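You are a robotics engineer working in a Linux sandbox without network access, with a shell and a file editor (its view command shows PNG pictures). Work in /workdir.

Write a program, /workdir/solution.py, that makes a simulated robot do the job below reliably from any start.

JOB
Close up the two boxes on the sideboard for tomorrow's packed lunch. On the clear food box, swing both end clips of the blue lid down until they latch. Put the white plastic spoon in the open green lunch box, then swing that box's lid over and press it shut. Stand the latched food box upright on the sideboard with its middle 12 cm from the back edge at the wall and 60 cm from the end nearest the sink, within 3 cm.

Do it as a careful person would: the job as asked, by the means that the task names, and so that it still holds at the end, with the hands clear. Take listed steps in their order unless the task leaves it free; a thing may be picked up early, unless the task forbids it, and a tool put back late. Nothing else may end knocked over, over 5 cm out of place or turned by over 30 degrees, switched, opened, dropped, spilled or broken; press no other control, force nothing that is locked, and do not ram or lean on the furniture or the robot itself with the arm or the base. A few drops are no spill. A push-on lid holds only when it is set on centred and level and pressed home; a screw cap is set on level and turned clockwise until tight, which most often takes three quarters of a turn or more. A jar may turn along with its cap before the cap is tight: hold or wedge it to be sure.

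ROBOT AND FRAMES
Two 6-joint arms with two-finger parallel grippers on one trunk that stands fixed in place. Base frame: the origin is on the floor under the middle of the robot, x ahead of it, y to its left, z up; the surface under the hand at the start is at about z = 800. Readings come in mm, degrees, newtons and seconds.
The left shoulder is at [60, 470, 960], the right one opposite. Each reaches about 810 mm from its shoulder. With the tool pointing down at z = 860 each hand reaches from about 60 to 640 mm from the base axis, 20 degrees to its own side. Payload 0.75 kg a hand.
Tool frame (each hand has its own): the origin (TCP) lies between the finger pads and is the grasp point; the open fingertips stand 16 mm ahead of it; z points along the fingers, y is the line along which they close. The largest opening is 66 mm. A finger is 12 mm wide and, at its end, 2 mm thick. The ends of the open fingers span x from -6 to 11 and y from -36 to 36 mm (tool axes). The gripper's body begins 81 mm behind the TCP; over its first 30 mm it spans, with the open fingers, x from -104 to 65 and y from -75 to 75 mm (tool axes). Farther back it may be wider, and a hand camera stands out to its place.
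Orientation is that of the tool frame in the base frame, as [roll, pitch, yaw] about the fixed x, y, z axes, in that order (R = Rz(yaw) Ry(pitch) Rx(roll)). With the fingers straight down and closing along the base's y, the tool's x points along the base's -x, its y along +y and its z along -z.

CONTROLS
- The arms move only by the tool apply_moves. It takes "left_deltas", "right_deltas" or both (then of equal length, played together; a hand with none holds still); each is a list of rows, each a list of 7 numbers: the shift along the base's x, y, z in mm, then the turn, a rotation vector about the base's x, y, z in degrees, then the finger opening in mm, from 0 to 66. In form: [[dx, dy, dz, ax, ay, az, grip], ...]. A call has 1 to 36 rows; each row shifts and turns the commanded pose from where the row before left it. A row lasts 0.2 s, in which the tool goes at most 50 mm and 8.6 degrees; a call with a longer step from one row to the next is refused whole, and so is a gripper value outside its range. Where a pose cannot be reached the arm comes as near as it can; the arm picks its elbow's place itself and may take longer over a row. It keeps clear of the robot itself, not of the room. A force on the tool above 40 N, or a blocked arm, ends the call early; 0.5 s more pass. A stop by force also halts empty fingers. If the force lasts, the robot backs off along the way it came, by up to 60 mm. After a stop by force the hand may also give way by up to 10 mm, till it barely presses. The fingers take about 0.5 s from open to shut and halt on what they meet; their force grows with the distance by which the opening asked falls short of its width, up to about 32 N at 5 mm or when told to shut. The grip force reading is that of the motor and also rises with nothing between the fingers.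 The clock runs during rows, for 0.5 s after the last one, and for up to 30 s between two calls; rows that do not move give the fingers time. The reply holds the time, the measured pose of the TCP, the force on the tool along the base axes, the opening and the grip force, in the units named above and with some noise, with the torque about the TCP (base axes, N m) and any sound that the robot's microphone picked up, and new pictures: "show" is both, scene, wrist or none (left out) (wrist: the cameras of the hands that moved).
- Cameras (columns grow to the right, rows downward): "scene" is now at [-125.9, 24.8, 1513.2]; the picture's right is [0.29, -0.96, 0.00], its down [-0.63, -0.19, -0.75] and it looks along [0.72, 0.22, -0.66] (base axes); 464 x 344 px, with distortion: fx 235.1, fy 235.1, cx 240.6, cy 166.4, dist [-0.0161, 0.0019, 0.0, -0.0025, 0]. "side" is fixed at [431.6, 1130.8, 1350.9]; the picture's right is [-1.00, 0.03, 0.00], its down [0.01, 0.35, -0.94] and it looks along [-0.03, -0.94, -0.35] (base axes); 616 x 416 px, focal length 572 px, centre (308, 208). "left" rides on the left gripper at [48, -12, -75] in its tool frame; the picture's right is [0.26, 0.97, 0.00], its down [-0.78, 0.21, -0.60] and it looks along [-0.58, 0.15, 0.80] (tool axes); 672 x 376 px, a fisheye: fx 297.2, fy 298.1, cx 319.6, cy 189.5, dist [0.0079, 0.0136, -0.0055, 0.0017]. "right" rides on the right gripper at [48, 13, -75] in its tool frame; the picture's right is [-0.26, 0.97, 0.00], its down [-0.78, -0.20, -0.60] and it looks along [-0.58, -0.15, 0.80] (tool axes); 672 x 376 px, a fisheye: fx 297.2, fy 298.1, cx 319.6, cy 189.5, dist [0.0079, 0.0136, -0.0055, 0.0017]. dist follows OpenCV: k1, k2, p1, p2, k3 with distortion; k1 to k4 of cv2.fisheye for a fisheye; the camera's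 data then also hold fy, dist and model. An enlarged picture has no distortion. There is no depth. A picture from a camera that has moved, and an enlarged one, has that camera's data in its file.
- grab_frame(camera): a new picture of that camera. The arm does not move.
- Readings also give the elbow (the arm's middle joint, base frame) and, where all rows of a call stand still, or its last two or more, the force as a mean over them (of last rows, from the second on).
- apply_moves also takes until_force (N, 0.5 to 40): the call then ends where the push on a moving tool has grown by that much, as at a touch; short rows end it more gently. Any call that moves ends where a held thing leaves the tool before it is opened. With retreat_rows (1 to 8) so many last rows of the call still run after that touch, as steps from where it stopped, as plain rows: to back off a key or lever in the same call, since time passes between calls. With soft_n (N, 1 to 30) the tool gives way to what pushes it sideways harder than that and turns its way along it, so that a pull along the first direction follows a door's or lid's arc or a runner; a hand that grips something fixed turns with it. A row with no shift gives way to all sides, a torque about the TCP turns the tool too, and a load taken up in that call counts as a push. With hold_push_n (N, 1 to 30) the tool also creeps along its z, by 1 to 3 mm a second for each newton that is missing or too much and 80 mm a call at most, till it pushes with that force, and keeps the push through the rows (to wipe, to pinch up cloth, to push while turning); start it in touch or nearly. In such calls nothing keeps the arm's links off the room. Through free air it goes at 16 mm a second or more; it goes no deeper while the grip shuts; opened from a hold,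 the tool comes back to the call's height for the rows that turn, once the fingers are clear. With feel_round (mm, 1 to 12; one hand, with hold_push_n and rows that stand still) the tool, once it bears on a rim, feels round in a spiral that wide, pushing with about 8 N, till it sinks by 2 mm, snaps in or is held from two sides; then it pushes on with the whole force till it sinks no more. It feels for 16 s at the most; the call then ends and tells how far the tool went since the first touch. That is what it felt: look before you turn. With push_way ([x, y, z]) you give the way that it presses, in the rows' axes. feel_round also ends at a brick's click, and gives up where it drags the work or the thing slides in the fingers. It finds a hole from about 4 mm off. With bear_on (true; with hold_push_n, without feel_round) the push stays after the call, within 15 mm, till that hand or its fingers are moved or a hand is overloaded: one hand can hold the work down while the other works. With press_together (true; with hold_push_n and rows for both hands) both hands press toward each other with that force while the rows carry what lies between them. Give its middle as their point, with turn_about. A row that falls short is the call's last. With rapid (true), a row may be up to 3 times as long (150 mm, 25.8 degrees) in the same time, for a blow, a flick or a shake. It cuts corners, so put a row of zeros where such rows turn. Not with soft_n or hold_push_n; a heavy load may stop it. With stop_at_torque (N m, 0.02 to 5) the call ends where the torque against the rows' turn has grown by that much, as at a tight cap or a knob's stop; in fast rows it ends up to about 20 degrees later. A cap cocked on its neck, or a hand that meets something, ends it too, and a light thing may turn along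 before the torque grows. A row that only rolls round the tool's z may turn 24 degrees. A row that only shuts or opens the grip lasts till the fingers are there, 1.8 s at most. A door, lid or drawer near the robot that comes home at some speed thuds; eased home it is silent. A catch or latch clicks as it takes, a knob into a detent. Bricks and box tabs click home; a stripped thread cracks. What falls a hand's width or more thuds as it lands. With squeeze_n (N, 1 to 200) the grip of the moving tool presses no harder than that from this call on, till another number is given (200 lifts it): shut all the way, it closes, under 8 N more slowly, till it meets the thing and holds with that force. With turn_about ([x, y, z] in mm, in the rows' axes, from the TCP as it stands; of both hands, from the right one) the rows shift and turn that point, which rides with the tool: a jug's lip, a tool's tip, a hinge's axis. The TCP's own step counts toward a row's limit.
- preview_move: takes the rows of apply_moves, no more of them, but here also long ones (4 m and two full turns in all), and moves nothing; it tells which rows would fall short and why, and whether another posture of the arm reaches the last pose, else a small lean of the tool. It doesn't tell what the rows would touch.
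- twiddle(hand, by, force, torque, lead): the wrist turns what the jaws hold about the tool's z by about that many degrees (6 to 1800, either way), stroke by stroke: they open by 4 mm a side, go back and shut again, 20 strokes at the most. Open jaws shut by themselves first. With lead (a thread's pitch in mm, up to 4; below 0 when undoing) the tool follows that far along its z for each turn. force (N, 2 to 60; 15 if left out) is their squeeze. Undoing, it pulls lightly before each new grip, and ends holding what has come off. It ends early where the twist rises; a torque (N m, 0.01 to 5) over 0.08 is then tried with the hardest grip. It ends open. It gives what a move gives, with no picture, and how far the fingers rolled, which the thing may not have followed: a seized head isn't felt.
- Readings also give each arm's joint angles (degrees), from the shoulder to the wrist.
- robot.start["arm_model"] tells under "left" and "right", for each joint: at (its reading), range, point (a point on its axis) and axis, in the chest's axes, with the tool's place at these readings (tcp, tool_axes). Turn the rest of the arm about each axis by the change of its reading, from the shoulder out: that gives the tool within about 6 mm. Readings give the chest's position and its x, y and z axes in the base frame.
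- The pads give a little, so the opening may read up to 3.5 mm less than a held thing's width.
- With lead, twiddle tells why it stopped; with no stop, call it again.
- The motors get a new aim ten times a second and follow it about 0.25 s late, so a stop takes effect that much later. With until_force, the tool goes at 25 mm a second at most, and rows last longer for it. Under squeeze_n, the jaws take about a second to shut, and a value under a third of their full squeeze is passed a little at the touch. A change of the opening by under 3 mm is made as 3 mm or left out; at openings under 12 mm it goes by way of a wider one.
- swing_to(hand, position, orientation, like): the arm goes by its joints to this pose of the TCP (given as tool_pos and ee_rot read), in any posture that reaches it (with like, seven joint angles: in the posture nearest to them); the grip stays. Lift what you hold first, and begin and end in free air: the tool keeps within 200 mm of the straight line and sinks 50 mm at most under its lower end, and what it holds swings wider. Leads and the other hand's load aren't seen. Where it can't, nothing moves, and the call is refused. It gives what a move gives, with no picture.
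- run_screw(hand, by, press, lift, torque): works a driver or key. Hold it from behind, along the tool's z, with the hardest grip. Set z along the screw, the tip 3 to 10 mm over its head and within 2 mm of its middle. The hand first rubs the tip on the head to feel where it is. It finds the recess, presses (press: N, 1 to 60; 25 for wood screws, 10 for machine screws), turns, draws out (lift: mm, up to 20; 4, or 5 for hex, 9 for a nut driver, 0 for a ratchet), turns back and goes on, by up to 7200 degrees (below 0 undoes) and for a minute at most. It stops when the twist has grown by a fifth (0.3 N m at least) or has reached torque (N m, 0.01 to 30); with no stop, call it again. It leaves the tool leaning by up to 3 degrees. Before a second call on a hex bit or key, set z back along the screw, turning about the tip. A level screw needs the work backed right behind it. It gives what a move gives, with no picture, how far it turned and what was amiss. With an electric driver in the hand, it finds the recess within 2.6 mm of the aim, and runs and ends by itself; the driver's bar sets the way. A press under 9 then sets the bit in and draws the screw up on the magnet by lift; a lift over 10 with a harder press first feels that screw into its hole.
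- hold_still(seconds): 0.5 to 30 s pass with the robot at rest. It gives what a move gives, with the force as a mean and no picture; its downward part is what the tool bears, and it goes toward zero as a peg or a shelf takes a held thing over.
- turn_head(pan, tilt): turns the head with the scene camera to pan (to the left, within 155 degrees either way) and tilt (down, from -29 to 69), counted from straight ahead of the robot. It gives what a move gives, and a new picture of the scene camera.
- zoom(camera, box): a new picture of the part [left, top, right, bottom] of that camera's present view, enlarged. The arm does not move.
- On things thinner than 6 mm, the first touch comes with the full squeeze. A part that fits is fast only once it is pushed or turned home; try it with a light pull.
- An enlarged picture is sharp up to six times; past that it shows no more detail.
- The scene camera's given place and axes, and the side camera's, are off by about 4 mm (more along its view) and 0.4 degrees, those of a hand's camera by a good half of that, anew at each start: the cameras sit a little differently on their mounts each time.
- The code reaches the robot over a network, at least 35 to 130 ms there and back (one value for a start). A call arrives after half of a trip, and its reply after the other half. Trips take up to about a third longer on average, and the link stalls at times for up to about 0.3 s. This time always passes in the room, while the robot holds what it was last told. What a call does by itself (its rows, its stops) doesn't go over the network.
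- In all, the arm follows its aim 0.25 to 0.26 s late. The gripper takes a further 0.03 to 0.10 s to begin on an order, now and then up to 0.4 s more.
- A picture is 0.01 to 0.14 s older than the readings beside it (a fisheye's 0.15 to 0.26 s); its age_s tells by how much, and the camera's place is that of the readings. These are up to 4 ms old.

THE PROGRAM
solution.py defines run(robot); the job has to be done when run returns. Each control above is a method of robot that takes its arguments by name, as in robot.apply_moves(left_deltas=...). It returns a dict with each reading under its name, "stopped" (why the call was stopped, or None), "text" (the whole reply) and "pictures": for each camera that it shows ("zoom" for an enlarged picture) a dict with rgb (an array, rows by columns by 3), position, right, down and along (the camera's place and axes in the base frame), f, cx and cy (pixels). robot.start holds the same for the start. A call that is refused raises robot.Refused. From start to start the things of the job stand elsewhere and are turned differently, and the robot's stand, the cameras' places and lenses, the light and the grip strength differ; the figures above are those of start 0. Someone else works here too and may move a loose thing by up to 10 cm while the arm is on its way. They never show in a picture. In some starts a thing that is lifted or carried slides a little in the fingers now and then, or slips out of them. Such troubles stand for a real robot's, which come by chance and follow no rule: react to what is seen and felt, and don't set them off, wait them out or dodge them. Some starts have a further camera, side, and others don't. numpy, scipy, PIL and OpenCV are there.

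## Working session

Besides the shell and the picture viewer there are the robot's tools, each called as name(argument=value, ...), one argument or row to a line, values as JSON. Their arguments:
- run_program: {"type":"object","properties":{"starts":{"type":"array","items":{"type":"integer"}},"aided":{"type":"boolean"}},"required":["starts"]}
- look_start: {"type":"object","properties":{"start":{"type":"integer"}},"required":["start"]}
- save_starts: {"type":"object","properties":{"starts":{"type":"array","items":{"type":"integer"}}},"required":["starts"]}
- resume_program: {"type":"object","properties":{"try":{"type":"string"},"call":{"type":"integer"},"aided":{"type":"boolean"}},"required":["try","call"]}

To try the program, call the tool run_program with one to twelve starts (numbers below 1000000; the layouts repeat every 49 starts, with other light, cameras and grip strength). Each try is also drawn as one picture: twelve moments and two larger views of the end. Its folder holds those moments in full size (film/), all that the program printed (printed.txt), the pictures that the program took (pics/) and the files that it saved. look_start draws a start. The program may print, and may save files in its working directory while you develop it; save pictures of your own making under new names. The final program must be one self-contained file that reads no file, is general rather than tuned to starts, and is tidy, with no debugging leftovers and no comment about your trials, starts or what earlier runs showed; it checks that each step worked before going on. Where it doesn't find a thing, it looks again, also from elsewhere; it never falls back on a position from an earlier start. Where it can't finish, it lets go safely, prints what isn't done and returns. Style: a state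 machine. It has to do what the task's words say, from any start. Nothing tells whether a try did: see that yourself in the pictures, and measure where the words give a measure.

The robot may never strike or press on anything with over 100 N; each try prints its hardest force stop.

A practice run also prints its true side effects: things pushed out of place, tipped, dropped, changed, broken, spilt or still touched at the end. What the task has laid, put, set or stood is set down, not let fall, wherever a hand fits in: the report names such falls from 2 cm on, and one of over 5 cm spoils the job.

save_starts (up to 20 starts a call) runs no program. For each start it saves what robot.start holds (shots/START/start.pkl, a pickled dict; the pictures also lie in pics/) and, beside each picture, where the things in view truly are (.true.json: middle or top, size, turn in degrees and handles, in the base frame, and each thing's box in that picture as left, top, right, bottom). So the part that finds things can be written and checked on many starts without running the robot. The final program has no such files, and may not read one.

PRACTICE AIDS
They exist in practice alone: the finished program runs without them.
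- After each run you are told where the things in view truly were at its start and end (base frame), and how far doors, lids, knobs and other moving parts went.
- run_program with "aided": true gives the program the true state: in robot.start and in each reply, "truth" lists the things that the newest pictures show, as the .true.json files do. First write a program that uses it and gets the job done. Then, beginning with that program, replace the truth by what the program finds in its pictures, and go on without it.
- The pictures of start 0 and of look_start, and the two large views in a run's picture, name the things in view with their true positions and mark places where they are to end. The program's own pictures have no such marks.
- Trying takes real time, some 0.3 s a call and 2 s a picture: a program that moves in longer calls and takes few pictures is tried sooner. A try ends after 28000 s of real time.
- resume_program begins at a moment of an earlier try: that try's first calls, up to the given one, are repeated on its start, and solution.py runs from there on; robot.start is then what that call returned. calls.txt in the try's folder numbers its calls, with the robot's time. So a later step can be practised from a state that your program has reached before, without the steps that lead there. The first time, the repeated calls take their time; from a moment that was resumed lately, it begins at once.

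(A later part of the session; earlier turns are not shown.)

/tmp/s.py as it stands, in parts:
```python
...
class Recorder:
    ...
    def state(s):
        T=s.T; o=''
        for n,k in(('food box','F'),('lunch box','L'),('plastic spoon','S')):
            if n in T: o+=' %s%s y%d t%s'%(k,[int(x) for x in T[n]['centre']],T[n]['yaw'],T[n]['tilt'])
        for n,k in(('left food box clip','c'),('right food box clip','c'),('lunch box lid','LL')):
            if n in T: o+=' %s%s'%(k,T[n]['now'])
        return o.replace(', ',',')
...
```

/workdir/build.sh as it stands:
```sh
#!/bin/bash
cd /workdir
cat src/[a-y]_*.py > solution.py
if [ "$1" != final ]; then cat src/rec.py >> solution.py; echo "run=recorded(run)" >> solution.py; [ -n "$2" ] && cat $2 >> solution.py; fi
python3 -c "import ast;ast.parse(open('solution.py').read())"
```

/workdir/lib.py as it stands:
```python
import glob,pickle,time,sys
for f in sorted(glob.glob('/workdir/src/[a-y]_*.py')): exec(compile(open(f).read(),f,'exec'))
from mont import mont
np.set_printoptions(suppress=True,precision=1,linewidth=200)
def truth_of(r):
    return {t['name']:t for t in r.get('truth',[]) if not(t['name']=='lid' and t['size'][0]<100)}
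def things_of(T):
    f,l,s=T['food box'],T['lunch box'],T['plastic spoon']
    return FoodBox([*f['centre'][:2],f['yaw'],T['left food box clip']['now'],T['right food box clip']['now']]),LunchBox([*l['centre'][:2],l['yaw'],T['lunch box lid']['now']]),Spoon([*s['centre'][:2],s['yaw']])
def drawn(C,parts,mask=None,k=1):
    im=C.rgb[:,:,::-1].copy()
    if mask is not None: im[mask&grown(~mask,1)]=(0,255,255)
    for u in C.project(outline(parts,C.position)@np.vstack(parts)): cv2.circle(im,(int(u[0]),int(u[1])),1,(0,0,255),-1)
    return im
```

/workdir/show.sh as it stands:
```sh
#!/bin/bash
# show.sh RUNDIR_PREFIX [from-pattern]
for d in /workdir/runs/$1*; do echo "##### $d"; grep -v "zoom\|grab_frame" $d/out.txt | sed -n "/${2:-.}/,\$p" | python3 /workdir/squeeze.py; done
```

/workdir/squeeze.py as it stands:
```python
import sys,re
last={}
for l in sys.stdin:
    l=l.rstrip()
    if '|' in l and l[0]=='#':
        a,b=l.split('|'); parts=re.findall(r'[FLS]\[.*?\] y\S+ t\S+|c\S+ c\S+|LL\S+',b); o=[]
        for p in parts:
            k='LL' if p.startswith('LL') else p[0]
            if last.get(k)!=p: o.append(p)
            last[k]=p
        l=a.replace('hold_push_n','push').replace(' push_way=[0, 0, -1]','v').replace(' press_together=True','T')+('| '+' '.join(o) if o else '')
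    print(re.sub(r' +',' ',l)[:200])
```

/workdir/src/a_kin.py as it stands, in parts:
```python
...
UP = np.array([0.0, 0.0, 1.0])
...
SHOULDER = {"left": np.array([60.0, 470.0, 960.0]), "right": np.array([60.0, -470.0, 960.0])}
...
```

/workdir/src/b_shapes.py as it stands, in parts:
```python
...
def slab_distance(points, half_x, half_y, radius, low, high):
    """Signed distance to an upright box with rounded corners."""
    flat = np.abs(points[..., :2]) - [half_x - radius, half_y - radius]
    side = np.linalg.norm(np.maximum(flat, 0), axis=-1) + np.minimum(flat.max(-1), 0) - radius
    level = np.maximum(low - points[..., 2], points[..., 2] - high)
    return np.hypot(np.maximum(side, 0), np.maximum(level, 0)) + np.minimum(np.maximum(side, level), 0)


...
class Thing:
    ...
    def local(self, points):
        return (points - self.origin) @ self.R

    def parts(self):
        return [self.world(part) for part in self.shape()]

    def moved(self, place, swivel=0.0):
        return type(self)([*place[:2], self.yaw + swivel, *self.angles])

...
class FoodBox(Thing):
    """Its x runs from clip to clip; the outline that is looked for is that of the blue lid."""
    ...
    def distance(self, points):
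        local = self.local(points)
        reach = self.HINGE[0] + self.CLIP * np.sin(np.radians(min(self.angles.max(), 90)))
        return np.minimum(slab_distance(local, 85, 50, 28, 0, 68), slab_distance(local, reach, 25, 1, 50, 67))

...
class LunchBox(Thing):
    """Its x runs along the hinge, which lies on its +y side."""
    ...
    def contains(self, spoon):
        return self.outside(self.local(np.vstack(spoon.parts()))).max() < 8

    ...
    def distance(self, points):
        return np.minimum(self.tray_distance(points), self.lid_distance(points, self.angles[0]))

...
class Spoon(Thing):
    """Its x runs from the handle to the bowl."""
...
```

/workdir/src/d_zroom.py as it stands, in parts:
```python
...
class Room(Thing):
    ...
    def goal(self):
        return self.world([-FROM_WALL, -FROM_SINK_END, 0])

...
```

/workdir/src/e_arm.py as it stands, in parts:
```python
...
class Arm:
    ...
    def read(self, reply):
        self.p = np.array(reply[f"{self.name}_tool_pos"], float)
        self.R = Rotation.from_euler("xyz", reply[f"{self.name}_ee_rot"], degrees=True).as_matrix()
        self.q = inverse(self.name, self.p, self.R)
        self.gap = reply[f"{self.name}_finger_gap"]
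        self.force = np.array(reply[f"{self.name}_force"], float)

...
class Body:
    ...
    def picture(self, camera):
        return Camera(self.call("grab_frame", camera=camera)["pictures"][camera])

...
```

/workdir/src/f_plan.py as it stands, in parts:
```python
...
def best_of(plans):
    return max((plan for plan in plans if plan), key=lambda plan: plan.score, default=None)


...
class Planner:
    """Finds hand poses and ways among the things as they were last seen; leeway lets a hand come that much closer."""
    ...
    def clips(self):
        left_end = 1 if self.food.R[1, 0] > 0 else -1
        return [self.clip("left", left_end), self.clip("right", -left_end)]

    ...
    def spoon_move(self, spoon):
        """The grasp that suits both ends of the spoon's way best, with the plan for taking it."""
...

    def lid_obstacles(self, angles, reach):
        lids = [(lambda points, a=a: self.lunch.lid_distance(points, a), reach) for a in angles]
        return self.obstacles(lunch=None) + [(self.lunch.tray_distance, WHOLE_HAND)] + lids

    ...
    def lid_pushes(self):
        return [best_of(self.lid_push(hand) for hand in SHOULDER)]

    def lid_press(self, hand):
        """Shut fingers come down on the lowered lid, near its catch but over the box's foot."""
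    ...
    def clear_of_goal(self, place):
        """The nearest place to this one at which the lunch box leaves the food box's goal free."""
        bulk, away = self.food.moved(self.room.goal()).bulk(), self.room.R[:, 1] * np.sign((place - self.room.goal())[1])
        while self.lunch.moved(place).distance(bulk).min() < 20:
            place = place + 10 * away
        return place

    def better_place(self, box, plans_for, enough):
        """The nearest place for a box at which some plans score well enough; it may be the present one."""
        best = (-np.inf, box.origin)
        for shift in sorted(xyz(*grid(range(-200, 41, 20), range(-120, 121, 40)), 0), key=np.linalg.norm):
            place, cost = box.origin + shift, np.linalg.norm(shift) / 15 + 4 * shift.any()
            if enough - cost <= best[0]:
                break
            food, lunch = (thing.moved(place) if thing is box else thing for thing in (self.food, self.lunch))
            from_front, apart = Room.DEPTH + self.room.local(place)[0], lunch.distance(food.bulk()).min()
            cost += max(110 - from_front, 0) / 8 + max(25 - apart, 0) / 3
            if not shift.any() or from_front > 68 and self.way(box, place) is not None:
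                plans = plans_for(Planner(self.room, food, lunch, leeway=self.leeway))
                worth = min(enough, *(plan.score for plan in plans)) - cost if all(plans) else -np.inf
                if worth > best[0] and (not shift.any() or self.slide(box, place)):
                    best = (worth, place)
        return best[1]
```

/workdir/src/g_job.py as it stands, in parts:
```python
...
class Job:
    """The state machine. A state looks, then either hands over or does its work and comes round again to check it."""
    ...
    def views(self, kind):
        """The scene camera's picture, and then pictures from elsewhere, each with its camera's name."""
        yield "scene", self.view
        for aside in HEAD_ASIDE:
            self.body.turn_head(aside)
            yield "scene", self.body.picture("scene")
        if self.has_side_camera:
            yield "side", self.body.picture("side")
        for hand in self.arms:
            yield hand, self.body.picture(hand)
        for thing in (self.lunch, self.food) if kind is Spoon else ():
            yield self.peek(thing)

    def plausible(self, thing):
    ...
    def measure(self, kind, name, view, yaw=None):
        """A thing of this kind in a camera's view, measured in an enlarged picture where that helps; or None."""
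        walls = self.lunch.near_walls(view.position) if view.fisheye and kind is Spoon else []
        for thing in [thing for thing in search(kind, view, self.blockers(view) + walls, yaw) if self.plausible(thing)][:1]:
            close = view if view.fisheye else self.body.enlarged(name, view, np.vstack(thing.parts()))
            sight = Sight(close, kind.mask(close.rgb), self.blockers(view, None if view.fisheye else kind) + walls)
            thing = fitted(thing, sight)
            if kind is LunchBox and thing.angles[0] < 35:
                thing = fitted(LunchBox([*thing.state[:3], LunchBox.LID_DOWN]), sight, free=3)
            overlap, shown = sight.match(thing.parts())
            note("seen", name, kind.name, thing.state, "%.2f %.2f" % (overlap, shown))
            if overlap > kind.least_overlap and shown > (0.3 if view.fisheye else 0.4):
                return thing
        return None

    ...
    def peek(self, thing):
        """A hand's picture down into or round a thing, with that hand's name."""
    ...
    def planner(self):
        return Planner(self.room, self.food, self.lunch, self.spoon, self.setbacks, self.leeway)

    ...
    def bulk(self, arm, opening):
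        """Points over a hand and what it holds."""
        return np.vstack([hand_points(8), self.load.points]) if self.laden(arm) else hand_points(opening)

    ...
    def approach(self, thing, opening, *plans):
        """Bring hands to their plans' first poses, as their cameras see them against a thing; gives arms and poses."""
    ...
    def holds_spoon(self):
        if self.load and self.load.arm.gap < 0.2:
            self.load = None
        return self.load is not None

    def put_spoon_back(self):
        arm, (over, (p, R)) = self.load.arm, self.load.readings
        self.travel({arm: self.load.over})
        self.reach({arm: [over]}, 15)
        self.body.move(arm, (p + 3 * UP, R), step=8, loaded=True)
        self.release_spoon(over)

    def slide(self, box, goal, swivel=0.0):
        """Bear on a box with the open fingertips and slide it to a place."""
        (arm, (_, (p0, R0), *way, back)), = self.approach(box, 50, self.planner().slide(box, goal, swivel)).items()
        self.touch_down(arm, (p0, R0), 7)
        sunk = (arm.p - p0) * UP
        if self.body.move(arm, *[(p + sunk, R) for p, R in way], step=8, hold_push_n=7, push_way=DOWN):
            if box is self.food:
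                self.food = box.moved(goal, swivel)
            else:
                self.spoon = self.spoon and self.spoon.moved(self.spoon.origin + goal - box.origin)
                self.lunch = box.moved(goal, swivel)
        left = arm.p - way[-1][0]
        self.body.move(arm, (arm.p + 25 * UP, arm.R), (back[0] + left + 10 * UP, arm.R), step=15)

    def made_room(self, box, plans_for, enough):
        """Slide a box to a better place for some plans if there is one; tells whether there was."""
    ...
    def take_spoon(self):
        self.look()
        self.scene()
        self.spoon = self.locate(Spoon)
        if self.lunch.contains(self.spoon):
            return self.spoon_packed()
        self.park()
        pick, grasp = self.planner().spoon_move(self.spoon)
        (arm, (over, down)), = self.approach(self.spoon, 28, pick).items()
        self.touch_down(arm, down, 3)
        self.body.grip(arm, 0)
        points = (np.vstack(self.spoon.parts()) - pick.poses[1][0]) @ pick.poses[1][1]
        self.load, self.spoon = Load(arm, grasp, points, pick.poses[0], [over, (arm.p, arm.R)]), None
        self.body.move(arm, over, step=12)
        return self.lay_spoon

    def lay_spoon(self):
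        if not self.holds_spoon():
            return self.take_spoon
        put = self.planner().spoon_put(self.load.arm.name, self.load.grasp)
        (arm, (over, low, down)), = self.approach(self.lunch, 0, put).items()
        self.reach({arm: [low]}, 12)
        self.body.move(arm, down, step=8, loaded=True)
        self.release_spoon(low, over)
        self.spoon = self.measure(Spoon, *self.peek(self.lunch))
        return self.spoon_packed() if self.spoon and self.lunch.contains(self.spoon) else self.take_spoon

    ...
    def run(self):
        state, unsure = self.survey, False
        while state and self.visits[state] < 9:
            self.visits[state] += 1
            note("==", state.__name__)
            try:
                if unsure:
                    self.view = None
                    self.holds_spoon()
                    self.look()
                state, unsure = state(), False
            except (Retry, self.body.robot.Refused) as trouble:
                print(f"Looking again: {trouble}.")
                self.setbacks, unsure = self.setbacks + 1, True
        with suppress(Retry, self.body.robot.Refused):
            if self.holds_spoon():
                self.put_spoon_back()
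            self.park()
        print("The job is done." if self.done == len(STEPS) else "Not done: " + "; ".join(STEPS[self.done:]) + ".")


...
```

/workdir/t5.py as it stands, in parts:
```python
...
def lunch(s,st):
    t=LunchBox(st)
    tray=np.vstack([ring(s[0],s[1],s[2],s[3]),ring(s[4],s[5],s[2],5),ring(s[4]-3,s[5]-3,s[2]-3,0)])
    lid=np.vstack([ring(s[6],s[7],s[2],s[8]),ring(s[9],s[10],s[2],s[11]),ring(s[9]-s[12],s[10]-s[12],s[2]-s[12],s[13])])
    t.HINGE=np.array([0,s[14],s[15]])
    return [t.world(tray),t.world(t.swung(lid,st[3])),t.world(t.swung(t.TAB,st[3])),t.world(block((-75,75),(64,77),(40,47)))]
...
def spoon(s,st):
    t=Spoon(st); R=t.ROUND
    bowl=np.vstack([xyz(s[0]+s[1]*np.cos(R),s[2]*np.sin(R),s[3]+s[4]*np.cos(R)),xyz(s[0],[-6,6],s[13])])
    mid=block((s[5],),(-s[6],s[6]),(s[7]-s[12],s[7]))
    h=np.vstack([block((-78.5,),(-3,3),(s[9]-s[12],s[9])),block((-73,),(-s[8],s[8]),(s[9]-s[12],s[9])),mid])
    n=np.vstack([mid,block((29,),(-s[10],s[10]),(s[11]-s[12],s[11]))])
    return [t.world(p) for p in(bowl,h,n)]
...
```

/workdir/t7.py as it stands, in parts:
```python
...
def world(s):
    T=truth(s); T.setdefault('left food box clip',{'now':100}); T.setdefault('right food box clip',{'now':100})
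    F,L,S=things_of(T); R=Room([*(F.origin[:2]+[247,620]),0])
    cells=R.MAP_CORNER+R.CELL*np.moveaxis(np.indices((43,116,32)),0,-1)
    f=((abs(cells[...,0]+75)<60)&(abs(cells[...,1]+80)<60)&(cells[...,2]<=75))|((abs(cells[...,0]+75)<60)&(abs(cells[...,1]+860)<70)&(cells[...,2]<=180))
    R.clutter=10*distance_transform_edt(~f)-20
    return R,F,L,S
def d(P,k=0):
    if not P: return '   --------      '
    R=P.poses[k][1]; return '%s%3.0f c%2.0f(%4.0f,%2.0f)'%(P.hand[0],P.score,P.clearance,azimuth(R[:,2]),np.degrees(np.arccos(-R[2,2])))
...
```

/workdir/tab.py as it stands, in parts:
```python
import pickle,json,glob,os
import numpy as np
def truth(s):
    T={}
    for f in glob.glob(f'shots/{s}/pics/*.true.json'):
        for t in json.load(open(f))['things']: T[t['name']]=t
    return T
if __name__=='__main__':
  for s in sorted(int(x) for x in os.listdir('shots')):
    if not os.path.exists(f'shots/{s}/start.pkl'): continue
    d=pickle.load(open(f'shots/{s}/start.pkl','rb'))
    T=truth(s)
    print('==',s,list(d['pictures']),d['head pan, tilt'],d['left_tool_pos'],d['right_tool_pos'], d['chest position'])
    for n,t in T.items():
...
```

View /workdir/runs/029_start218/film.png

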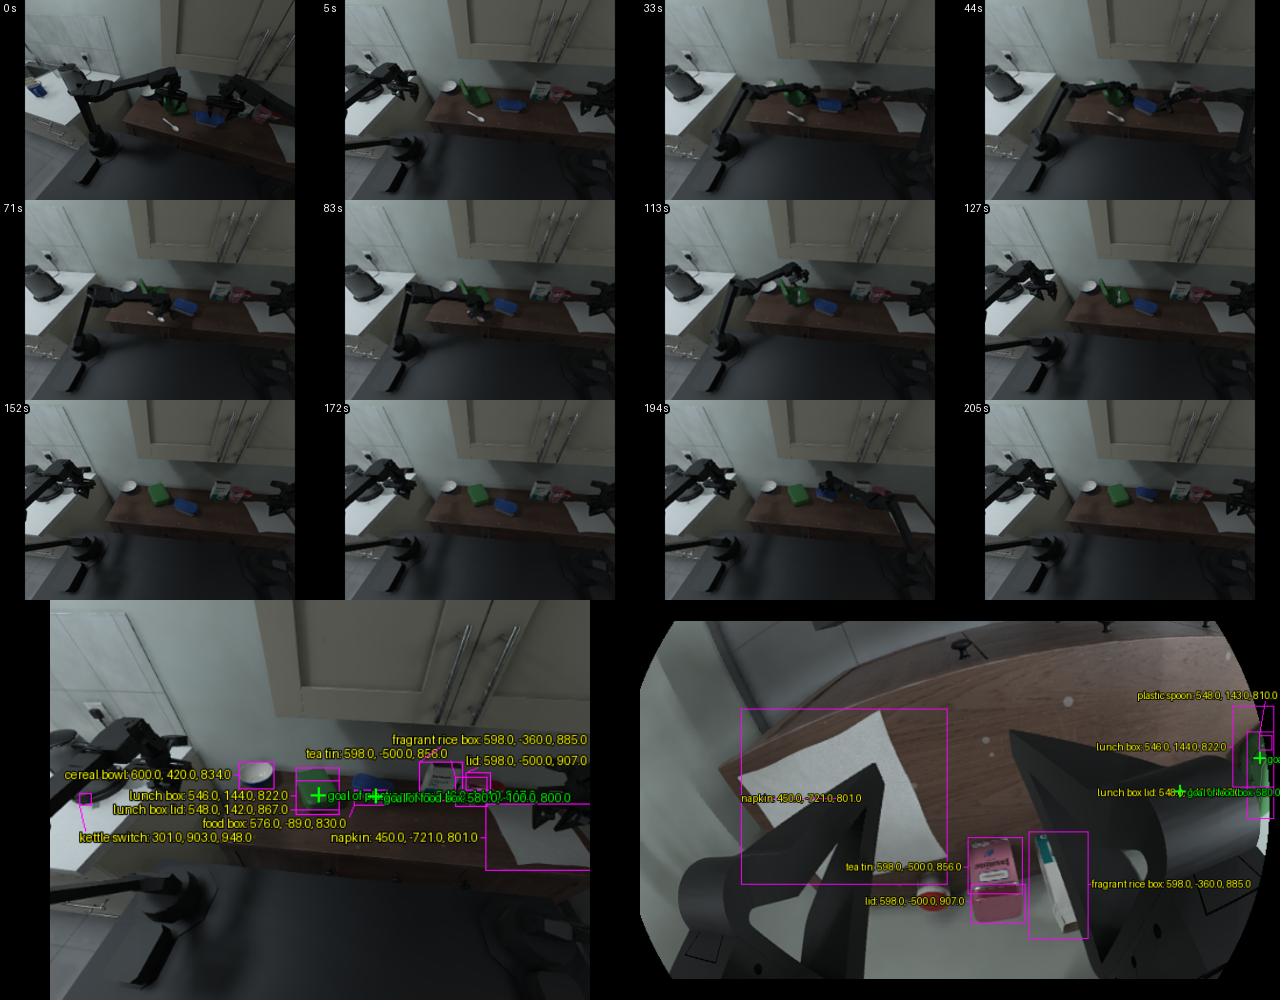

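```bash
cd /workdir && cat > t34.py <<'E'
from t7 import *
seed=int(sys.argv[1]); rng=np.random.default_rng(seed)
def ok(R,F,L,S):
    pts=[F.bulk(),L.bulk(),np.vstack(S.parts())]
    if min(L.distance(pts[0]).min(),L.distance(pts[2]).min(),F.distance(pts[2]).min())<8: return False
    if slab_distance(L.local(pts[2]),105,69,24,0,43).min()<8: return False
    if min(R.distance(p).min() for p in pts)<5: return False
    return min(R.local(F.world(F.FOOT))[:,0].min(),R.local(L.world(L.FOOT))[:,0].min(),R.local(pts[2])[:,0].min())>-415
for n in range(int(sys.argv[2])):
    s=int(rng.choice([k for k in range(40) if os.path.exists(f'shots/{k}/start.pkl')])); R,F0,L0,S0=world(s); which=rng.integers(3)
    for _ in range(200):
        a=rng.uniform(0,6.28); sh=rng.uniform(40,100)*np.array([np.cos(a),np.sin(a),0]); T=[F0,L0,S0]; T[which]=T[which].moved(T[which].origin+sh,rng.uniform(-15,15))
        if ok(R,*T): break
    else: continue
    F,L,S=T; o='%2d %s %s'%(s,'FLS'[which],sh[:2].round()); bad=[]
    def tried(name,f):
        for lw in (0,2,4,6):
            P.leeway=lw; r=f()
            if r is not None:
                if lw: bad.append('%s+%d'%(name,lw))
                return r
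        bad.append(name+'!!'); return None
    P=Planner(R,F,L,S)
    if which!=2:
        def f():
            pl=P.better_place(F,Planner.clips,28); return pl if all(Planner(R,F.moved(pl),L,S,0,P.leeway).clips()) else None
        pl=tried('clips',f); P.food=FoodBox([*(F.origin if pl is None else pl)[:2],F.yaw,0,0])
    else: P.food=FoodBox([*F.state[:3],0,0])
    tried('spoon',lambda:P.spoon_move(S)[0])
    if which!=2:
        P.spoon=Spoon([*L.world([0,-5,0])[:2],L.yaw+10])
        def f():
            pl=P.better_place(L,Planner.lid_pushes,22); return pl if all(Planner(R,P.food,L.moved(pl),None,0,P.leeway).lid_pushes()) else None
        pl=tried('lid',f); pl=L.origin if pl is None else pl
        P.spoon=None; P.lunch=LunchBox([*pl[:2],L.yaw,0]); tried('press',lambda:best_of(P.lid_press(h) for h in SHOULDER))
        home=P.clear_of_goal(L.origin)
        if np.linalg.norm(home-pl)>15: tried('back',lambda:P.slide(P.lunch,home))
        P.lunch=LunchBox([*home[:2],L.yaw,0]); tried('stand',lambda:P.slide(P.food,R.goal()))
        if np.linalg.norm(home-L.origin)>0: bad.append('home off %d'%np.linalg.norm(home-L.origin))
    print(o,*bad,flush=True)
E
(timeout 560 python3 t34.py 1 70 > a.txt 2>&1 & timeout 560 python3 t34.py 2 70 > b.txt 2>&1; wait); cat a.txt b.txt | wc -l; cat a.txt b.txt | grep -v "\]$"
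```

```text
122
35 L [-46. -31.] home off 10
10 L [-22. -42.] home off 50
25 S [40. 34.] spoon+6
13 L [-27.  31.] spoon+2
37 S [ 43. -30.] spoon!!
 0 L [-19. -68.] home off 50
32 S [ 42. -41.] spoon+2
33 S [61. 75.] spoon+6
13 L [-23.  58.] spoon+2
 0 L [ -6. -55.] home off 30
10 L [-81.  -3.] home off 10
21 L [ 22. -62.] home off 40
```

```bash
cd /workdir && python3 - <<'E'
s=open('src/f_plan.py').read()
s=s.replace('''    def lid_obstacles(self''','''    def spoon_picks(self):
        return self.spoon_move(self.spoon)[:1]

    def lid_obstacles(self''')
s=s.replace("Planner(self.room, food, lunch, leeway=self.leeway)","Planner(self.room, food, lunch, self.spoon, leeway=self.leeway)")
open('src/f_plan.py','w').write(s)
s=open('src/g_job.py').read()
s=s.replace('''        pick, grasp = self.planner().spoon_move(self.spoon)
''','''        pick, grasp = self.planner().spoon_move(self.spoon)
        if not pick and self.made_room(self.lunch, Planner.spoon_picks, 12):
            return self.take_spoon
''')
s=s.replace('''        (arm, (over, low, down)), = self.approach(self.lunch, 0, put).items()
''','''        if not put:
            self.put_spoon_back()
            return self.take_spoon
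        (arm, (over, low, down)), = self.approach(self.lunch, 0, put).items()
''')
s=s.replace('''            else:
                self.spoon = self.spoon and self.spoon.moved(self.spoon.origin + goal - box.origin)
                self.lunch = box.moved(goal, swivel)
''','''            else:
                if self.spoon and box.contains(self.spoon):
                    self.spoon = self.spoon.moved(self.spoon.origin + goal - box.origin)
                self.lunch = box.moved(goal, swivel)
''')
open('src/g_job.py','w').write(s)
E
cat > t35.py <<'E'
from t7 import *
for s,sh in ((37,(43,-30)),(25,(40,34)),(33,(61,75))):
  for turn_ in (-12,0,12):
    R,F,L,S=world(s); S=S.moved(S.origin+[*sh,0],turn_); P=Planner(R,FoodBox([*F.state[:3],0,0]),L,S); t=time.time()
    if L.distance(np.vstack(S.parts())).min()<2: continue
    pk=P.spoon_picks()[0]
    if pk: print(s,turn_,'direct',d(pk)); continue
    pl=P.better_place(L,Planner.spoon_picks,12); print(s,turn_,pl-L.origin,d(Planner(R,P.food,L.moved(pl),S).spoon_picks()[0]),'%.0fs'%(time.time()-t),flush=True)
E
python3 t35.py; cat exp3.py | head -30
```

```text
37 0 [20.  0.  0.] l 17 c 9( -82,50) 1s
37 12 [20.  0.  0.] l 17 c 6( -77,50) 1s
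25 -12 direct l  9 c 9(  54,43)
25 0 [ 0. 40.  0.] l 19 c18(  58,34) 3s
25 12 [ 0. 40.  0.] l 21 c18(  59,25) 4s
33 -12 [20.  0.  0.] l 24 c18(   3,16) 2s
33 0 [20.  0.  0.] l 21 c10( -75,50) 2s
33 12 [20.  0.  0.] l 19 c18(  -6,19) 2s

def experiment(robot):
    for h in ('left','right'): robot.start.setdefault('pictures',{})[h]=robot.grab_frame(camera=h)['pictures'][h]
    job=Job(robot); job.survey(); goal=job.room.goal(); home=job.food.origin.copy()
    old=Body.follow
    for force,back in ((7,22),(14,0),(14,22),(4,22)):
        def follow(self,paths,**k):
            if 'hold_push_n' in k: k['hold_push_n']=force
            return old(self,paths,**k)
        Body.follow=follow
        for target,b in ((goal,back),(goal,back),(home,-10)):
            job.look(); d=unit(target-job.food.origin)@job.food.R
            print('== exp',force,b,'off',target-job.food.origin)
            FoodBox.spots=lambda self:np.array([[-b*d[0],-b*d[1],68.]])
            if np.linalg.norm(target-job.food.origin)>8: job.slide(job.food,target)
run=recorded(experiment)
```

```bash
cd /workdir && cat > exp4.py <<'E'

_lay=Job.lay_spoon; _put=Planner.spoon_put
def lay_spoon(self):
    if getattr(self,'spoilt',0) or not self.holds_spoon(): return _lay(self)
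    self.spoilt=1
    sign=1 if int(self.lunch.origin[1]+self.lunch.origin[0])%2 else -1
    def put(P,hand,grasp):
        plan=_put(P,hand,grasp); p,R=plan.poses[-1]; along=(R@grasp[1].T)[:,0]*[1,1,0]
        print('* shifted',sign)
        plan.poses=[(p+sign*38*along+(14*UP if k==2 else 0),R) for k,(p,R) in enumerate(plan.poses)]; return plan
    Planner.spoon_put=put
    try: return _lay(self)
    finally: Planner.spoon_put=_put
Job.lay_spoon=lay_spoon
E
./build.sh dev exp4.py
```

```text
(no output)
```

run_program(
  starts=[233,234,235,213],
  aided=true,
)

```text
start 233: the program ran to its end; ended at 215 s after 104 calls; force stops 0; side effects: none; picture: runs/030_start233/film.png
truly, at the start (base frame, mm): left food box clip middle [500.0, -267.0, 863.0], turned to 100.0 degrees (shut 0.0, open 100.0); right food box clip middle [500.0, -73.0, 863.0], turned to 100.0 degrees (shut 0.0, open 100.0); plastic spoon middle [408.0, 133.0, 806.0], turned 91.0 degrees; lunch box middle [579.0, 112.0, 821.0], turned 149.0 degrees; lunch box lid middle [522.0, 16.0, 910.0], turned to 105.0 degrees (shut 0.0, open 105.0); food box middle [500.0, -170.0, 830.0], turned 90.0 degrees; sideboard top top [538.0, -250.0, 800.0], turned -90.0 degrees; lid middle [500.0, -170.0, 859.0], turned 90.0 degrees
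truly, at the end (base frame, mm): left food box clip middle [625.0, -233.0, 852.0], turned to 0.0 degrees (shut 0.0, open 100.0); right food box clip middle [635.0, -63.0, 852.0], turned to 0.0 degrees (shut 0.0, open 100.0); plastic spoon middle [559.0, 114.0, 810.0], turned -177.0 degrees; lunch box middle [578.0, 112.0, 822.0], turned 150.0 degrees; lunch box lid middle [579.0, 114.0, 867.0], turned to -0.0 degrees (shut 0.0, open 105.0); food box middle [630.0, -148.0, 830.0], turned 86.0 degrees; sideboard top top [538.0, -250.0, 800.0], turned -90.0 degrees; kettle switch middle [351.0, 853.0, 948.0], turned to 0.0 degrees (shut 0.0, open 14.0); lid middle [648.0, -550.0, 907.0], turned -95.0 degrees; fragrant rice box middle [648.0, -410.0, 885.0], turned -90.0 degrees; tea tin middle [648.0, -550.0, 856.0], turned -95.0 degrees; napkin middle [499.0, -771.0, 801.0], its own corners [[347.0, -631.0, 801.0], [359.0, -912.0, 802.0], [642.0, -906.0, 801.0], [631.0, -624.0, 801.0]], 100% lying open
truly, parts that move: left food box clip turns from 0 (shut) to 100 (open) degrees: 100 at the start, -0 to 100 on the way, 0 at the end; right food box clip turns from 0 (shut) to 100 (open) degrees: 100 at the start, -0 to 100 on the way, 0 at the end; lunch box lid turns from 0 (shut) to 105 (open) degrees: 105 at the start, -0 to 105 on the way, -0 at the end; kettle switch turns from 0 (shut) to 14 (open) degrees: 0 at the start, 0 to 0 on the way, 0 at the end; top sideboard drawer slides from 0 (shut) to 308 (open) mm: 0 at the start, 0 to 0 on the way, 0 at the end; dial turns from 0 (shut) to 355 (open) degrees: 0 at the start, 0 to 0 on the way, 0 at the end; left sideboard door turns from 0 (shut) to 108 (open) degrees: 0 at the start, 0 to 0 on the way, 0 at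 the end

start 234: the program ran to its end; ended at 397 s after 213 calls; force stops 0; side effects: none; picture: runs/030_start234/film.png
truly, at the start (base frame, mm): left food box clip middle [500.0, -217.0, 863.0], turned to 100.0 degrees (shut 0.0, open 100.0); right food box clip middle [500.0, -22.0, 863.0], turned to 100.0 degrees (shut 0.0, open 100.0); plastic spoon middle [462.0, 238.0, 806.0], turned 80.0 degrees; lunch box middle [624.0, 176.0, 821.0], turned 12.0 degrees; lunch box lid middle [600.0, 286.0, 910.0], turned to 105.0 degrees (shut 0.0, open 105.0); food box middle [500.0, -120.0, 830.0], turned 90.0 degrees; sideboard top top [538.0, -200.0, 800.0], turned -90.0 degrees; lid middle [500.0, -120.0, 859.0], turned 90.0 degrees
truly, at the end (base frame, mm): left food box clip middle [634.0, -176.0, 852.0], turned to 0.0 degrees (shut 0.0, open 100.0); right food box clip middle [627.0, -6.0, 852.0], turned to 0.0 degrees (shut 0.0, open 100.0); lunch box middle [626.0, 169.0, 822.0], turned 11.0 degrees; lunch box lid middle [627.0, 166.0, 867.0], turned to -0.0 degrees (shut 0.0, open 105.0); food box middle [630.0, -91.0, 830.0], turned 92.0 degrees; sideboard top top [538.0, -200.0, 800.0], turned -90.0 degrees; lid middle [648.0, -500.0, 907.0], turned -95.0 degrees; napkin middle [500.0, -721.0, 801.0], its own corners [[347.0, -581.0, 801.0], [359.0, -862.0, 802.0], [643.0, -855.0, 801.0], [631.0, -574.0, 801.0]], 100% lying open; tea tin middle [648.0, -500.0, 856.0], turned -95.0 degrees
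truly, parts that move: left food box clip turns from 0 (shut) to 100 (open) degrees: 100 at the start, -0 to 100 on the way, 0 at the end; right food box clip turns from 0 (shut) to 100 (open) degrees: 100 at the start, -0 to 100 on the way, 0 at the end; lunch box lid turns from 0 (shut) to 105 (open) degrees: 105 at the start, -0 to 105 on the way, -0 at the end; kettle switch turns from 0 (shut) to 14 (open) degrees: 0 at the start, 0 to 0 on the way, 0 at the end; top sideboard drawer slides from 0 (shut) to 308 (open) mm: 0 at the start, 0 to 0 on the way, 0 at the end; dial turns from 0 (shut) to 355 (open) degrees: 0 at the start, 0 to 0 on the way, 0 at the end; left sideboard door turns from 0 (shut) to 108 (open) degrees: 0 at the start, 0 to 0 on the way, 0 at the end

start 235: the program ran to its end; ended at 198 s after 102 calls; force stops 0; side effects: none; picture: runs/030_start235/film.png
truly, at the start (base frame, mm): left food box clip middle [500.0, -217.0, 863.0], turned to 100.0 degrees (shut 0.0, open 100.0); right food box clip middle [500.0, -23.0, 863.0], turned to 100.0 degrees (shut 0.0, open 100.0); plastic spoon middle [403.0, 272.0, 806.0], turned 20.0 degrees; lunch box middle [600.0, 136.0, 821.0], turned 179.0 degrees; lunch box lid middle [599.0, 24.0, 910.0], turned to 105.0 degrees (shut 0.0, open 105.0); food box middle [500.0, -120.0, 830.0], turned 90.0 degrees; lid middle [500.0, -120.0, 859.0], turned 90.0 degrees; fragrant rice box middle [648.0, -360.0, 885.0], turned -90.0 degrees
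truly, at the end (base frame, mm): left food box clip middle [614.0, -187.0, 852.0], turned to 0.0 degrees (shut 0.0, open 100.0); right food box clip middle [633.0, -18.0, 852.0], turned to 0.0 degrees (shut 0.0, open 100.0); plastic spoon middle [612.0, 125.0, 810.0], turned -13.0 degrees; lunch box middle [601.0, 135.0, 822.0], turned 179.0 degrees; lunch box lid middle [601.0, 137.0, 867.0], turned to -0.0 degrees (shut 0.0, open 105.0); food box middle [624.0, -102.0, 830.0], turned 84.0 degrees; sideboard top top [538.0, -200.0, 800.0], turned -90.0 degrees; lid middle [648.0, -500.0, 907.0], turned -95.0 degrees; napkin middle [499.0, -721.0, 801.0], its own corners [[347.0, -581.0, 801.0], [359.0, -862.0, 802.0], [642.0, -856.0, 801.0], [631.0, -574.0, 801.0]], 100% lying open; tea tin middle [648.0, -500.0, 856.0], turned -95.0 degrees; fragrant rice box middle [648.0, -360.0, 885.0], turned -90.0 degrees
truly, parts that move: left food box clip turns from 0 (shut) to 100 (open) degrees: 100 at the start, -0 to 100 on the way, 0 at the end; right food box clip turns from 0 (shut) to 100 (open) degrees: 100 at the start, -0 to 100 on the way, 0 at the end; lunch box lid turns from 0 (shut) to 105 (open) degrees: 105 at the start, -0 to 105 on the way, -0 at the end; kettle switch turns from 0 (shut) to 14 (open) degrees: 0 at the start, 0 to 0 on the way, 0 at the end; top sideboard drawer slides from 0 (shut) to 308 (open) mm: 0 at the start, 0 to 0 on the way, 0 at the end; left sideboard door turns from 0 (shut) to 108 (open) degrees: 0 at the start, 0 to 0 on the way, 0 at the end

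start 213: the program ran to its end; ended at 177 s after 88 calls; force stops 0; side effects: none; picture: runs/030_start213/film.png
truly, at the start (base frame, mm): left food box clip middle [500.0, -217.0, 863.0], turned to 100.0 degrees (shut 0.0, open 100.0); right food box clip middle [500.0, -22.0, 863.0], turned to 100.0 degrees (shut 0.0, open 100.0); plastic spoon middle [395.0, 125.0, 806.0], turned -96.0 degrees; lunch box middle [612.0, 204.0, 821.0], turned 37.0 degrees; lunch box lid middle [544.0, 293.0, 910.0], turned to 105.0 degrees (shut 0.0, open 105.0); food box middle [500.0, -120.0, 830.0], turned 90.0 degrees; lid middle [500.0, -120.0, 859.0], turned 90.0 degrees
truly, at the end (base frame, mm): left food box clip middle [625.0, -190.0, 852.0], turned to 0.0 degrees (shut 0.0, open 100.0); right food box clip middle [616.0, -20.0, 852.0], turned to 0.0 degrees (shut 0.0, open 100.0); plastic spoon middle [641.0, 192.0, 810.0], turned 39.0 degrees; lunch box middle [610.0, 206.0, 821.0], turned 38.0 degrees; lunch box lid middle [611.0, 204.0, 867.0], turned to -0.0 degrees (shut 0.0, open 105.0); food box middle [620.0, -105.0, 830.0], turned 93.0 degrees; sideboard top top [538.0, -200.0, 800.0], turned -90.0 degrees; lid middle [648.0, -500.0, 907.0], turned -95.0 degrees; napkin middle [500.0, -721.0, 801.0], its own corners [[347.0, -581.0, 801.0], [359.0, -862.0, 802.0], [643.0, -855.0, 801.0], [631.0, -574.0, 801.0]], 100% lying open; tea tin middle [648.0, -500.0, 856.0], turned -95.0 degrees; fragrant rice box middle [648.0, -360.0, 885.0], turned -90.0 degrees; kettle switch middle [351.0, 903.0, 948.0], turned to 0.0 degrees (shut 0.0, open 14.0)
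truly, parts that move: left food box clip turns from 0 (shut) to 100 (open) degrees: 100 at the start, -0 to 100 on the way, 0 at the end; right food box clip turns from 0 (shut) to 100 (open) degrees: 100 at the start, -0 to 100 on the way, 0 at the end; lunch box lid turns from 0 (shut) to 105 (open) degrees: 105 at the start, -0 to 105 on the way, -0 at the end; kettle switch turns from 0 (shut) to 14 (open) degrees: 0 at the start, 0 to 0 on the way, 0 at the end; top sideboard drawer slides from 0 (shut) to 308 (open) mm: 0 at the start, 0 to 0 on the way, 0 at the end; dial turns from 0 (shut) to 355 (open) degrees: 0 at the start, 0 to 0 on the way, 0 at the end; left sideboard door turns from 0 (shut) to 108 (open) degrees: 0 at the start, 0 to 0 on the way, 0 at the end
```

```bash
cd /workdir && for r in 233 235 213; do ./show.sh 030_start$r "== lay" 2>/dev/null | sed '/== swing/,$d' | tail -9 | cut -c1-170; done;  ./show.sh 030_start234 "== lay" 2>/dev/null | sed '/== swing/,$d' | grep -v "seen scene \(food\|lunch\)" | cut -c1-170
```

```text
#57 t119 l8 [548,131,887] F[-18,12,0] g8 | S[549,129,876] y169 t5
align left lunch box [ 3.4 7. 1.4 2.5 -2.1 -1.2] 0.98 0.15 [-37. 50. 56. 10. 53. 148.]
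#59 t121 l5 [551,130,853] F[2,-4,6] g8 | S[552,128,841] y169 t5
#60 t122 l4 [551,130,842] F[4,-2,7] g8 | L[579,112,822] y149 t0 S[552,128,831] y169 t7
#61 t124 l3 [549,130,839] F[4,-3,6] g20 | S[560,115,810] y-178 t0
#62 t126 l7 [549,129,882] F[0,1,-10] g20 
#63 t131 l18 [563,161,951] F[-23,12,-5] g66 
align left lunch box [ 1.6 7.1 -0.8 3.7 -1.9 0. ] 0.96 0.41 [-30. 51. 41. -5. 72. 83.]
seen left spoon [566.4 119.9 182.4] 0.79 0.81
#57 t100 l8 [629,136,885] F[-25,14,-2] g7 | S[629,137,873] y-2 t12
align left lunch box [-3.4 11.1 -2.3 4. -0. -4.1] 0.99 0.17 [-30. 74. 10. -1. 76. 147.]
#59 t102 l5 [637,134,859] F[4,-3,4] g7 | S[636,136,848] y0 t13
#60 t104 l5 [638,132,851] F[-8,6,6] g7 | L[600,136,822] y179 t0 S[638,133,840] y0 t13
#61 t105 l3 [638,131,851] F[2,-1,7] g20 | S[610,126,810] y-13 t0
#62 t107 l7 [628,134,882] F[-2,0,-8] g20 
#63 t112 l19 [584,180,950] F[-9,6,-3] g66 
align left lunch box [-2.3 10.4 0.9 3.8 0.2 -3.9] 0.94 0.56 [-27. 51. 41. -5. 71. 81.]
seen left spoon [610.1 130.3 346.7] 0.95 1.00
#43 t85 l10 [652,218,888] F[-28,11,-1] g7 | S[648,211,877] y37 t19
align left lunch box [-5. -5.9 -3. 0.3 0.7 -1.6] 0.96 0.06 [-24. 65. 28. 2. 68. -64.]
#45 t87 l5 [655,218,857] F[4,-1,5] g7 | S[651,210,846] y37 t18
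#46 t88 l5 [654,217,842] F[-2,0,5] g7 | L[613,204,821] y38 t0 S[652,210,829] y40 t20
#47 t90 l3 [654,218,841] F[2,0,5] g20 | S[644,191,810] y40 t0
#48 t92 l7 [655,217,881] F[-2,0,-8] g20 
#49 t96 l12 [574,182,962] F[-15,9,-3] g66 
align left lunch box [-8.5 -6.7 -2. 1.2 -0.1 -2.5] 0.94 0.51 [ -31. 56. 29. 4. 84. -101.]
seen left spoon [634.5 187.9 39.5] 0.93 1.00
##### /workdir/runs/030_start234
== lay_spoon
* shifted -1
#39 t67 l22 [511,156,900] F[2,-5,5] g8 | F[492,-118,830] y91 t0 L[624,176,821] y12 t0 S[533,165,885] y3 t2 c0.0 c0.0 LL105.0
align left lunch box [13.9 7.3 -3.3 -1.2 2. 2.3] 0.98 0.21 [-42. 41. 72. 28. 49. 123.]
#41 t69 l6 [565,156,888] F[-17,11,0] g8 | S[588,165,874] y3 t4
align left lunch box [13.6 7.9 -3.7 -1.1 2.1 2.5] 0.97 0.09 [-38. 48. 63. 28. 47. 127.]
#43 t71 l5 [566,157,859] F[3,-4,7] g8 | L[624,176,822] y12 t0 S[590,167,843] y3 t5
#44 t72 l5 [566,156,852] F[-16,12,3] g8 | S[589,166,834] y2 t13
#45 t74 l4 [568,155,847] F[-1,-1,12] g8 | S[590,165,827] y2 t18
#46 t75 l3 [566,156,836] F[-1,0,4] g20 | L[623,177,822] y12 t0 S[589,166,827] y1 t18
#47 t77 l7 [567,156,880] F[-1,1,-9] g20 | L[622,177,822] y11 t0 S[588,166,827] y1 t18
#48 t86 l36 [590,153,972] F[-22,12,-6] g66 
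#49 t88 l6 [574,164,953] F[-21,12,-4] g66 
align left lunch box [13.6 4.4 -2.5 -2.8 1.5 2.4] 0.92 0.46 [-31. 50. 43. 2. 68. -81.]
seen left spoon [600.4 171.4 -1.6] 0.86 1.00
== take_spoon
#51 t98 l22 [253,474,1055] F[11,-2,5] g66 
seen scene spoon [601.9 175.7 -5.2] 0.56 1.00
#56 turn_head {'pan': 32, 'tilt': 38}
seen scene spoon [603.9 178.6 -3.6] 0.58 1.00
#59 turn_head {'pan': -20, 'tilt': 50}
seen scene spoon [603.1 172.4 353.6] 0.57 1.00
seen right spoon [ 522.6 -226.9 134.8] 0.76 0.43
make room lunch box [-120. -80. 0.]
#65 t139 l20 [526,196,970] F[-18,11,-6] g50 
align left lunch box [12.9 4.4 -0.7 -2.7 1.6 1.9] 0.94 0.59 [-32. 39. 58. 4. 68. -13.]
#67 t141 l7 [566,173,921] F[-20,14,-1] g50 
align left lunch box [13.6 4.9 -1.2 -2.6 1.7 2.1] 0.95 0.20 [-32. 51. 47. 6. 67. -13.]
#69 t144 l8 [586,166,836] F[-20,12,2] g50 
#70 t145 l4 [588,164,826] F[-21,14,1] g50 
#71 t147 l7 [592,162,822] F[-3,1,11] g50 push=7v | L[625,176,822] y11 t0 S[591,165,827] y1 t18
#72 t153 l26 [478,89,823] F[16,-10,12] g50 push=7v | L[511,105,822] y12 t0 S[477,94,827] y2 t18
#73 t156 l10 [444,96,902] F[0,1,-9] g50 | L[499,104,822] y11 t0 S[464,93,827] y0 t18
== take_spoon
#74 t164 l22 [256,476,1056] F[10,-2,5] g50 
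#75 turn_head {'pan': 7, 'tilt': 45}
seen scene spoon [486. 98.1 -1.9] 0.00 0.00
#80 turn_head {'pan': 32, 'tilt': 38}
seen scene spoon [485.3 101.5 -0.9] 0.00 0.00
#83 turn_head {'pan': -20, 'tilt': 50}
seen scene spoon [484.9 95. 356.9] 0.00 0.00
seen right spoon [ 518.1 -229. 128.8] 0.76 0.43
#89 t180 r25 [537,-285,858] F[-13,-6,2] g28 
align right spoon [ 8.6 -7.3 -3. -0.5 -1.1 1. ] 0.25 1.00 [ 21. 41. 77. 1. 48. -108.]
Looking again: the spoon is not where it was.
== take_spoon
#91 t186 r24 [270,-483,1050] F[10,0,4] g28 
#92 turn_head {'pan': 7, 'tilt': 45}
seen scene spoon [487.4 98.4 -2.6] 0.00 0.00
#97 turn_head {'pan': 32, 'tilt': 38}
seen scene spoon [484.6 101.5 358.4] 0.00 0.00
#100 turn_head {'pan': -20, 'tilt': 50}
seen scene spoon [485.2 94.8 -3.4] 0.00 0.00
seen side spoon [ 649.2 -339.5 228.7] 0.32 0.46
seen right spoon [ 559.5 -599.7 -10.4] 0.77 0.34
make room lunch box [0. 0. 0.]
Looking again: the hands cannot get at the spoon.
== take_spoon
#107 turn_head {'pan': 7, 'tilt': 45}
seen scene spoon [361.4 217.7 381.8] 0.05 0.33
#112 turn_head {'pan': 32, 'tilt': 38}
seen scene spoon [ 753.5 -377.9 125.9] 0.18 0.51
#115 turn_head {'pan': -20, 'tilt': 50}
seen scene spoon [484.1 95.1 -2.9] 0.00 0.00
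seen side spoon [ 673. -300.2 248.2] 0.48 0.39
seen right spoon [ 559. -599.7 -10.4] 0.76 0.33
make room lunch box [0. 0. 0.]
Looking again: the hands cannot get at the spoon.
== take_spoon
#122 turn_head {'pan': 7, 'tilt': 45}
seen scene spoon [486.1 98.2 -1.9] 0.00 0.00
#127 turn_head {'pan': 32, 'tilt': 38}
seen scene spoon [ 760.8 -381.3 126. ] 0.11 0.50
#130 turn_head {'pan': -20, 'tilt': 50}
seen scene spoon [485.4 95.1 -3.6] 0.00 0.00
seen side spoon [ 673. -300.2 248.2] 0.48 0.39
seen right spoon [ 556. -609.7 1.2] 0.78 0.23
#137 t234 l21 [466,103,936] F[-13,11,-2] g66 
align left lunch box [ 6.7 5.8 -3.3 -2.2 0.9 1. ] 0.91 0.46 [-43. 45. 53. 2. 72. -84.]
seen left spoon [472.3 99. -2.7] 0.84 1.00
#139 t245 l22 [260,474,1053] F[-7,-2,-7] g66 
#140 t256 l25 [523,99,860] F[-21,18,-1] g28 
align left spoon [ 5. 5.3 2. 0.7 -1.5 0.2] 0.92 0.38 [-41. 60. 40. 8. 70. -40.]
#142 t258 l6 [470,92,865] F[-4,3,-7] g28 
align left spoon [ 3.8 4. 1.5 0.5 -1.4 0.3] 0.83 0.66 [-42. 60. 40. -2. 81. -39.]
#144 t260 l5 [472,97,832] F[3,-4,5] g28 
#145 t262 l5 [470,95,825] F[-11,10,3] g28 
#146 t263 l4 [470,95,826] F[-19,17,1] g28 
#147 t264 l3 [472,94,821] F[4,-3,5] g28 
#148 t266 l7 [472,94,819] F[-10,9,8] g28 push=3v | L[499,103,822] y11 t0
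#149 t268 l3 [472,94,818] F[11,-10,9] g4 | L[499,98,822] y11 t0 S[465,97,827] y-1 t18
#150 t270 l7 [471,95,860] F[-2,2,-9] g4 | S[463,97,869] y-1 t19
== lay_spoon
#151 t274 l10 [470,68,887] F[23,-22,1] g4 | S[464,67,896] y31 t20
align left lunch box [ 8.1 8.6 0.8 -0.2 0.6 0.1] 0.97 0.25 [-44. 56. 43. -3. 74. -73.]
#153 t276 l5 [507,88,894] F[-23,17,-3] g4 | S[500,88,902] y29 t19
align left lunch box [ 6.7 8.7 -0. -0.2 0.7 0. ] 0.98 0.16 [-40. 58. 38. -2. 76. -69.]
#155 t278 l6 [507,90,851] F[-1,1,4] g4 | S[500,90,860] y31 t19
#156 t279 l4 [509,88,852] F[-23,17,-1] g4 | S[502,87,860] y31 t19
#157 t281 l6 [508,88,823] F[5,-5,4] g4 | S[502,87,832] y31 t19
#158 t282 l3 [508,88,819] F[8,-7,4] g20 | S[498,85,810] y32 t0
#159 t284 l8 [509,87,878] F[-2,2,-9] g20 | L[499,98,821] y11 t0
#160 t288 l10 [461,91,959] F[-16,15,-5] g66 
align left lunch box [ 8. 11.6 -2. -2.1 1.9 0.7] 0.98 0.50 [-44. 44. 51. 2. 74. -86.]
seen left spoon [510.4 94.1 30. ] 0.95 0.98
```

```bash
cd /workdir && python3 - <<'E'
s=open('src/g_job.py').read()
s=s.replace('''        for hand in self.arms:
            yield hand, self.body.picture(hand)
        for thing in (self.lunch, self.food) if kind is Spoon else ():
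            yield self.peek(thing)
''','''        if kind is Spoon:
            yield from (self.peek(box) for box in (self.lunch, self.food))
        else:
            yield from ((hand, self.body.picture(hand)) for hand in self.arms)
''')
s=s.replace('''            if overlap > kind.least_overlap and shown > (0.3 if view.fisheye else 0.4):
''','''            least_shown = 0.6 if kind is Spoon and not self.lunch.contains(thing) else 0.3 if view.fisheye else 0.4
            if overlap > kind.least_overlap and shown > least_shown:
''')
s=s.replace('''        state, unsure = self.survey, False
''','''        troubles = (Retry, self.body.robot.Refused, ValueError, cv2.error)     # the last two from a fit that has no data
        state, unsure = self.survey, False
''')
s=s.replace("except (Retry, self.body.robot.Refused) as trouble:","except troubles as trouble:").replace("with suppress(Retry, self.body.robot.Refused):","with suppress(*troubles):")
open('src/g_job.py','w').write(s)
E
grep -h "seen scene spoon" runs/02[4-9]*/out.txt | awk '{print $NF}' | sort | uniq -c; grep -h "seen \(left\|right\) spoon" runs/02[4-9]*/out.txt | awk '{print $NF}' | sort | uniq -c | head -8; sed -n '/def run(self)/,$p' src/g_job.py
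```

```text
      1 0.12
      1 0.42
      1 0.67
      1 0.91
    109 1.00
      2 0.21
      1 0.22
      1 0.23
      1 0.24
      1 0.35
      1 0.38
      1 0.39
      1 0.42
    def run(self):
        troubles = (Retry, self.body.robot.Refused, ValueError, cv2.error)     # the last two from a fit that has no data
        state, unsure = self.survey, False
        while state and self.visits[state] < 9:
            self.visits[state] += 1
            note("==", state.__name__)
            try:
                if unsure:
                    self.view = None
                    self.holds_spoon()
                    self.look()
                state, unsure = state(), False
            except troubles as trouble:
                print(f"Looking again: {trouble}.")
                self.setbacks, unsure = self.setbacks + 1, True
        with suppress(*troubles):
            if self.holds_spoon():
                self.put_spoon_back()
            self.park()
        print("The job is done." if self.done == len(STEPS) else "Not done: " + "; ".join(STEPS[self.done:]) + ".")


def run(robot):
    Job(robot).run()
```

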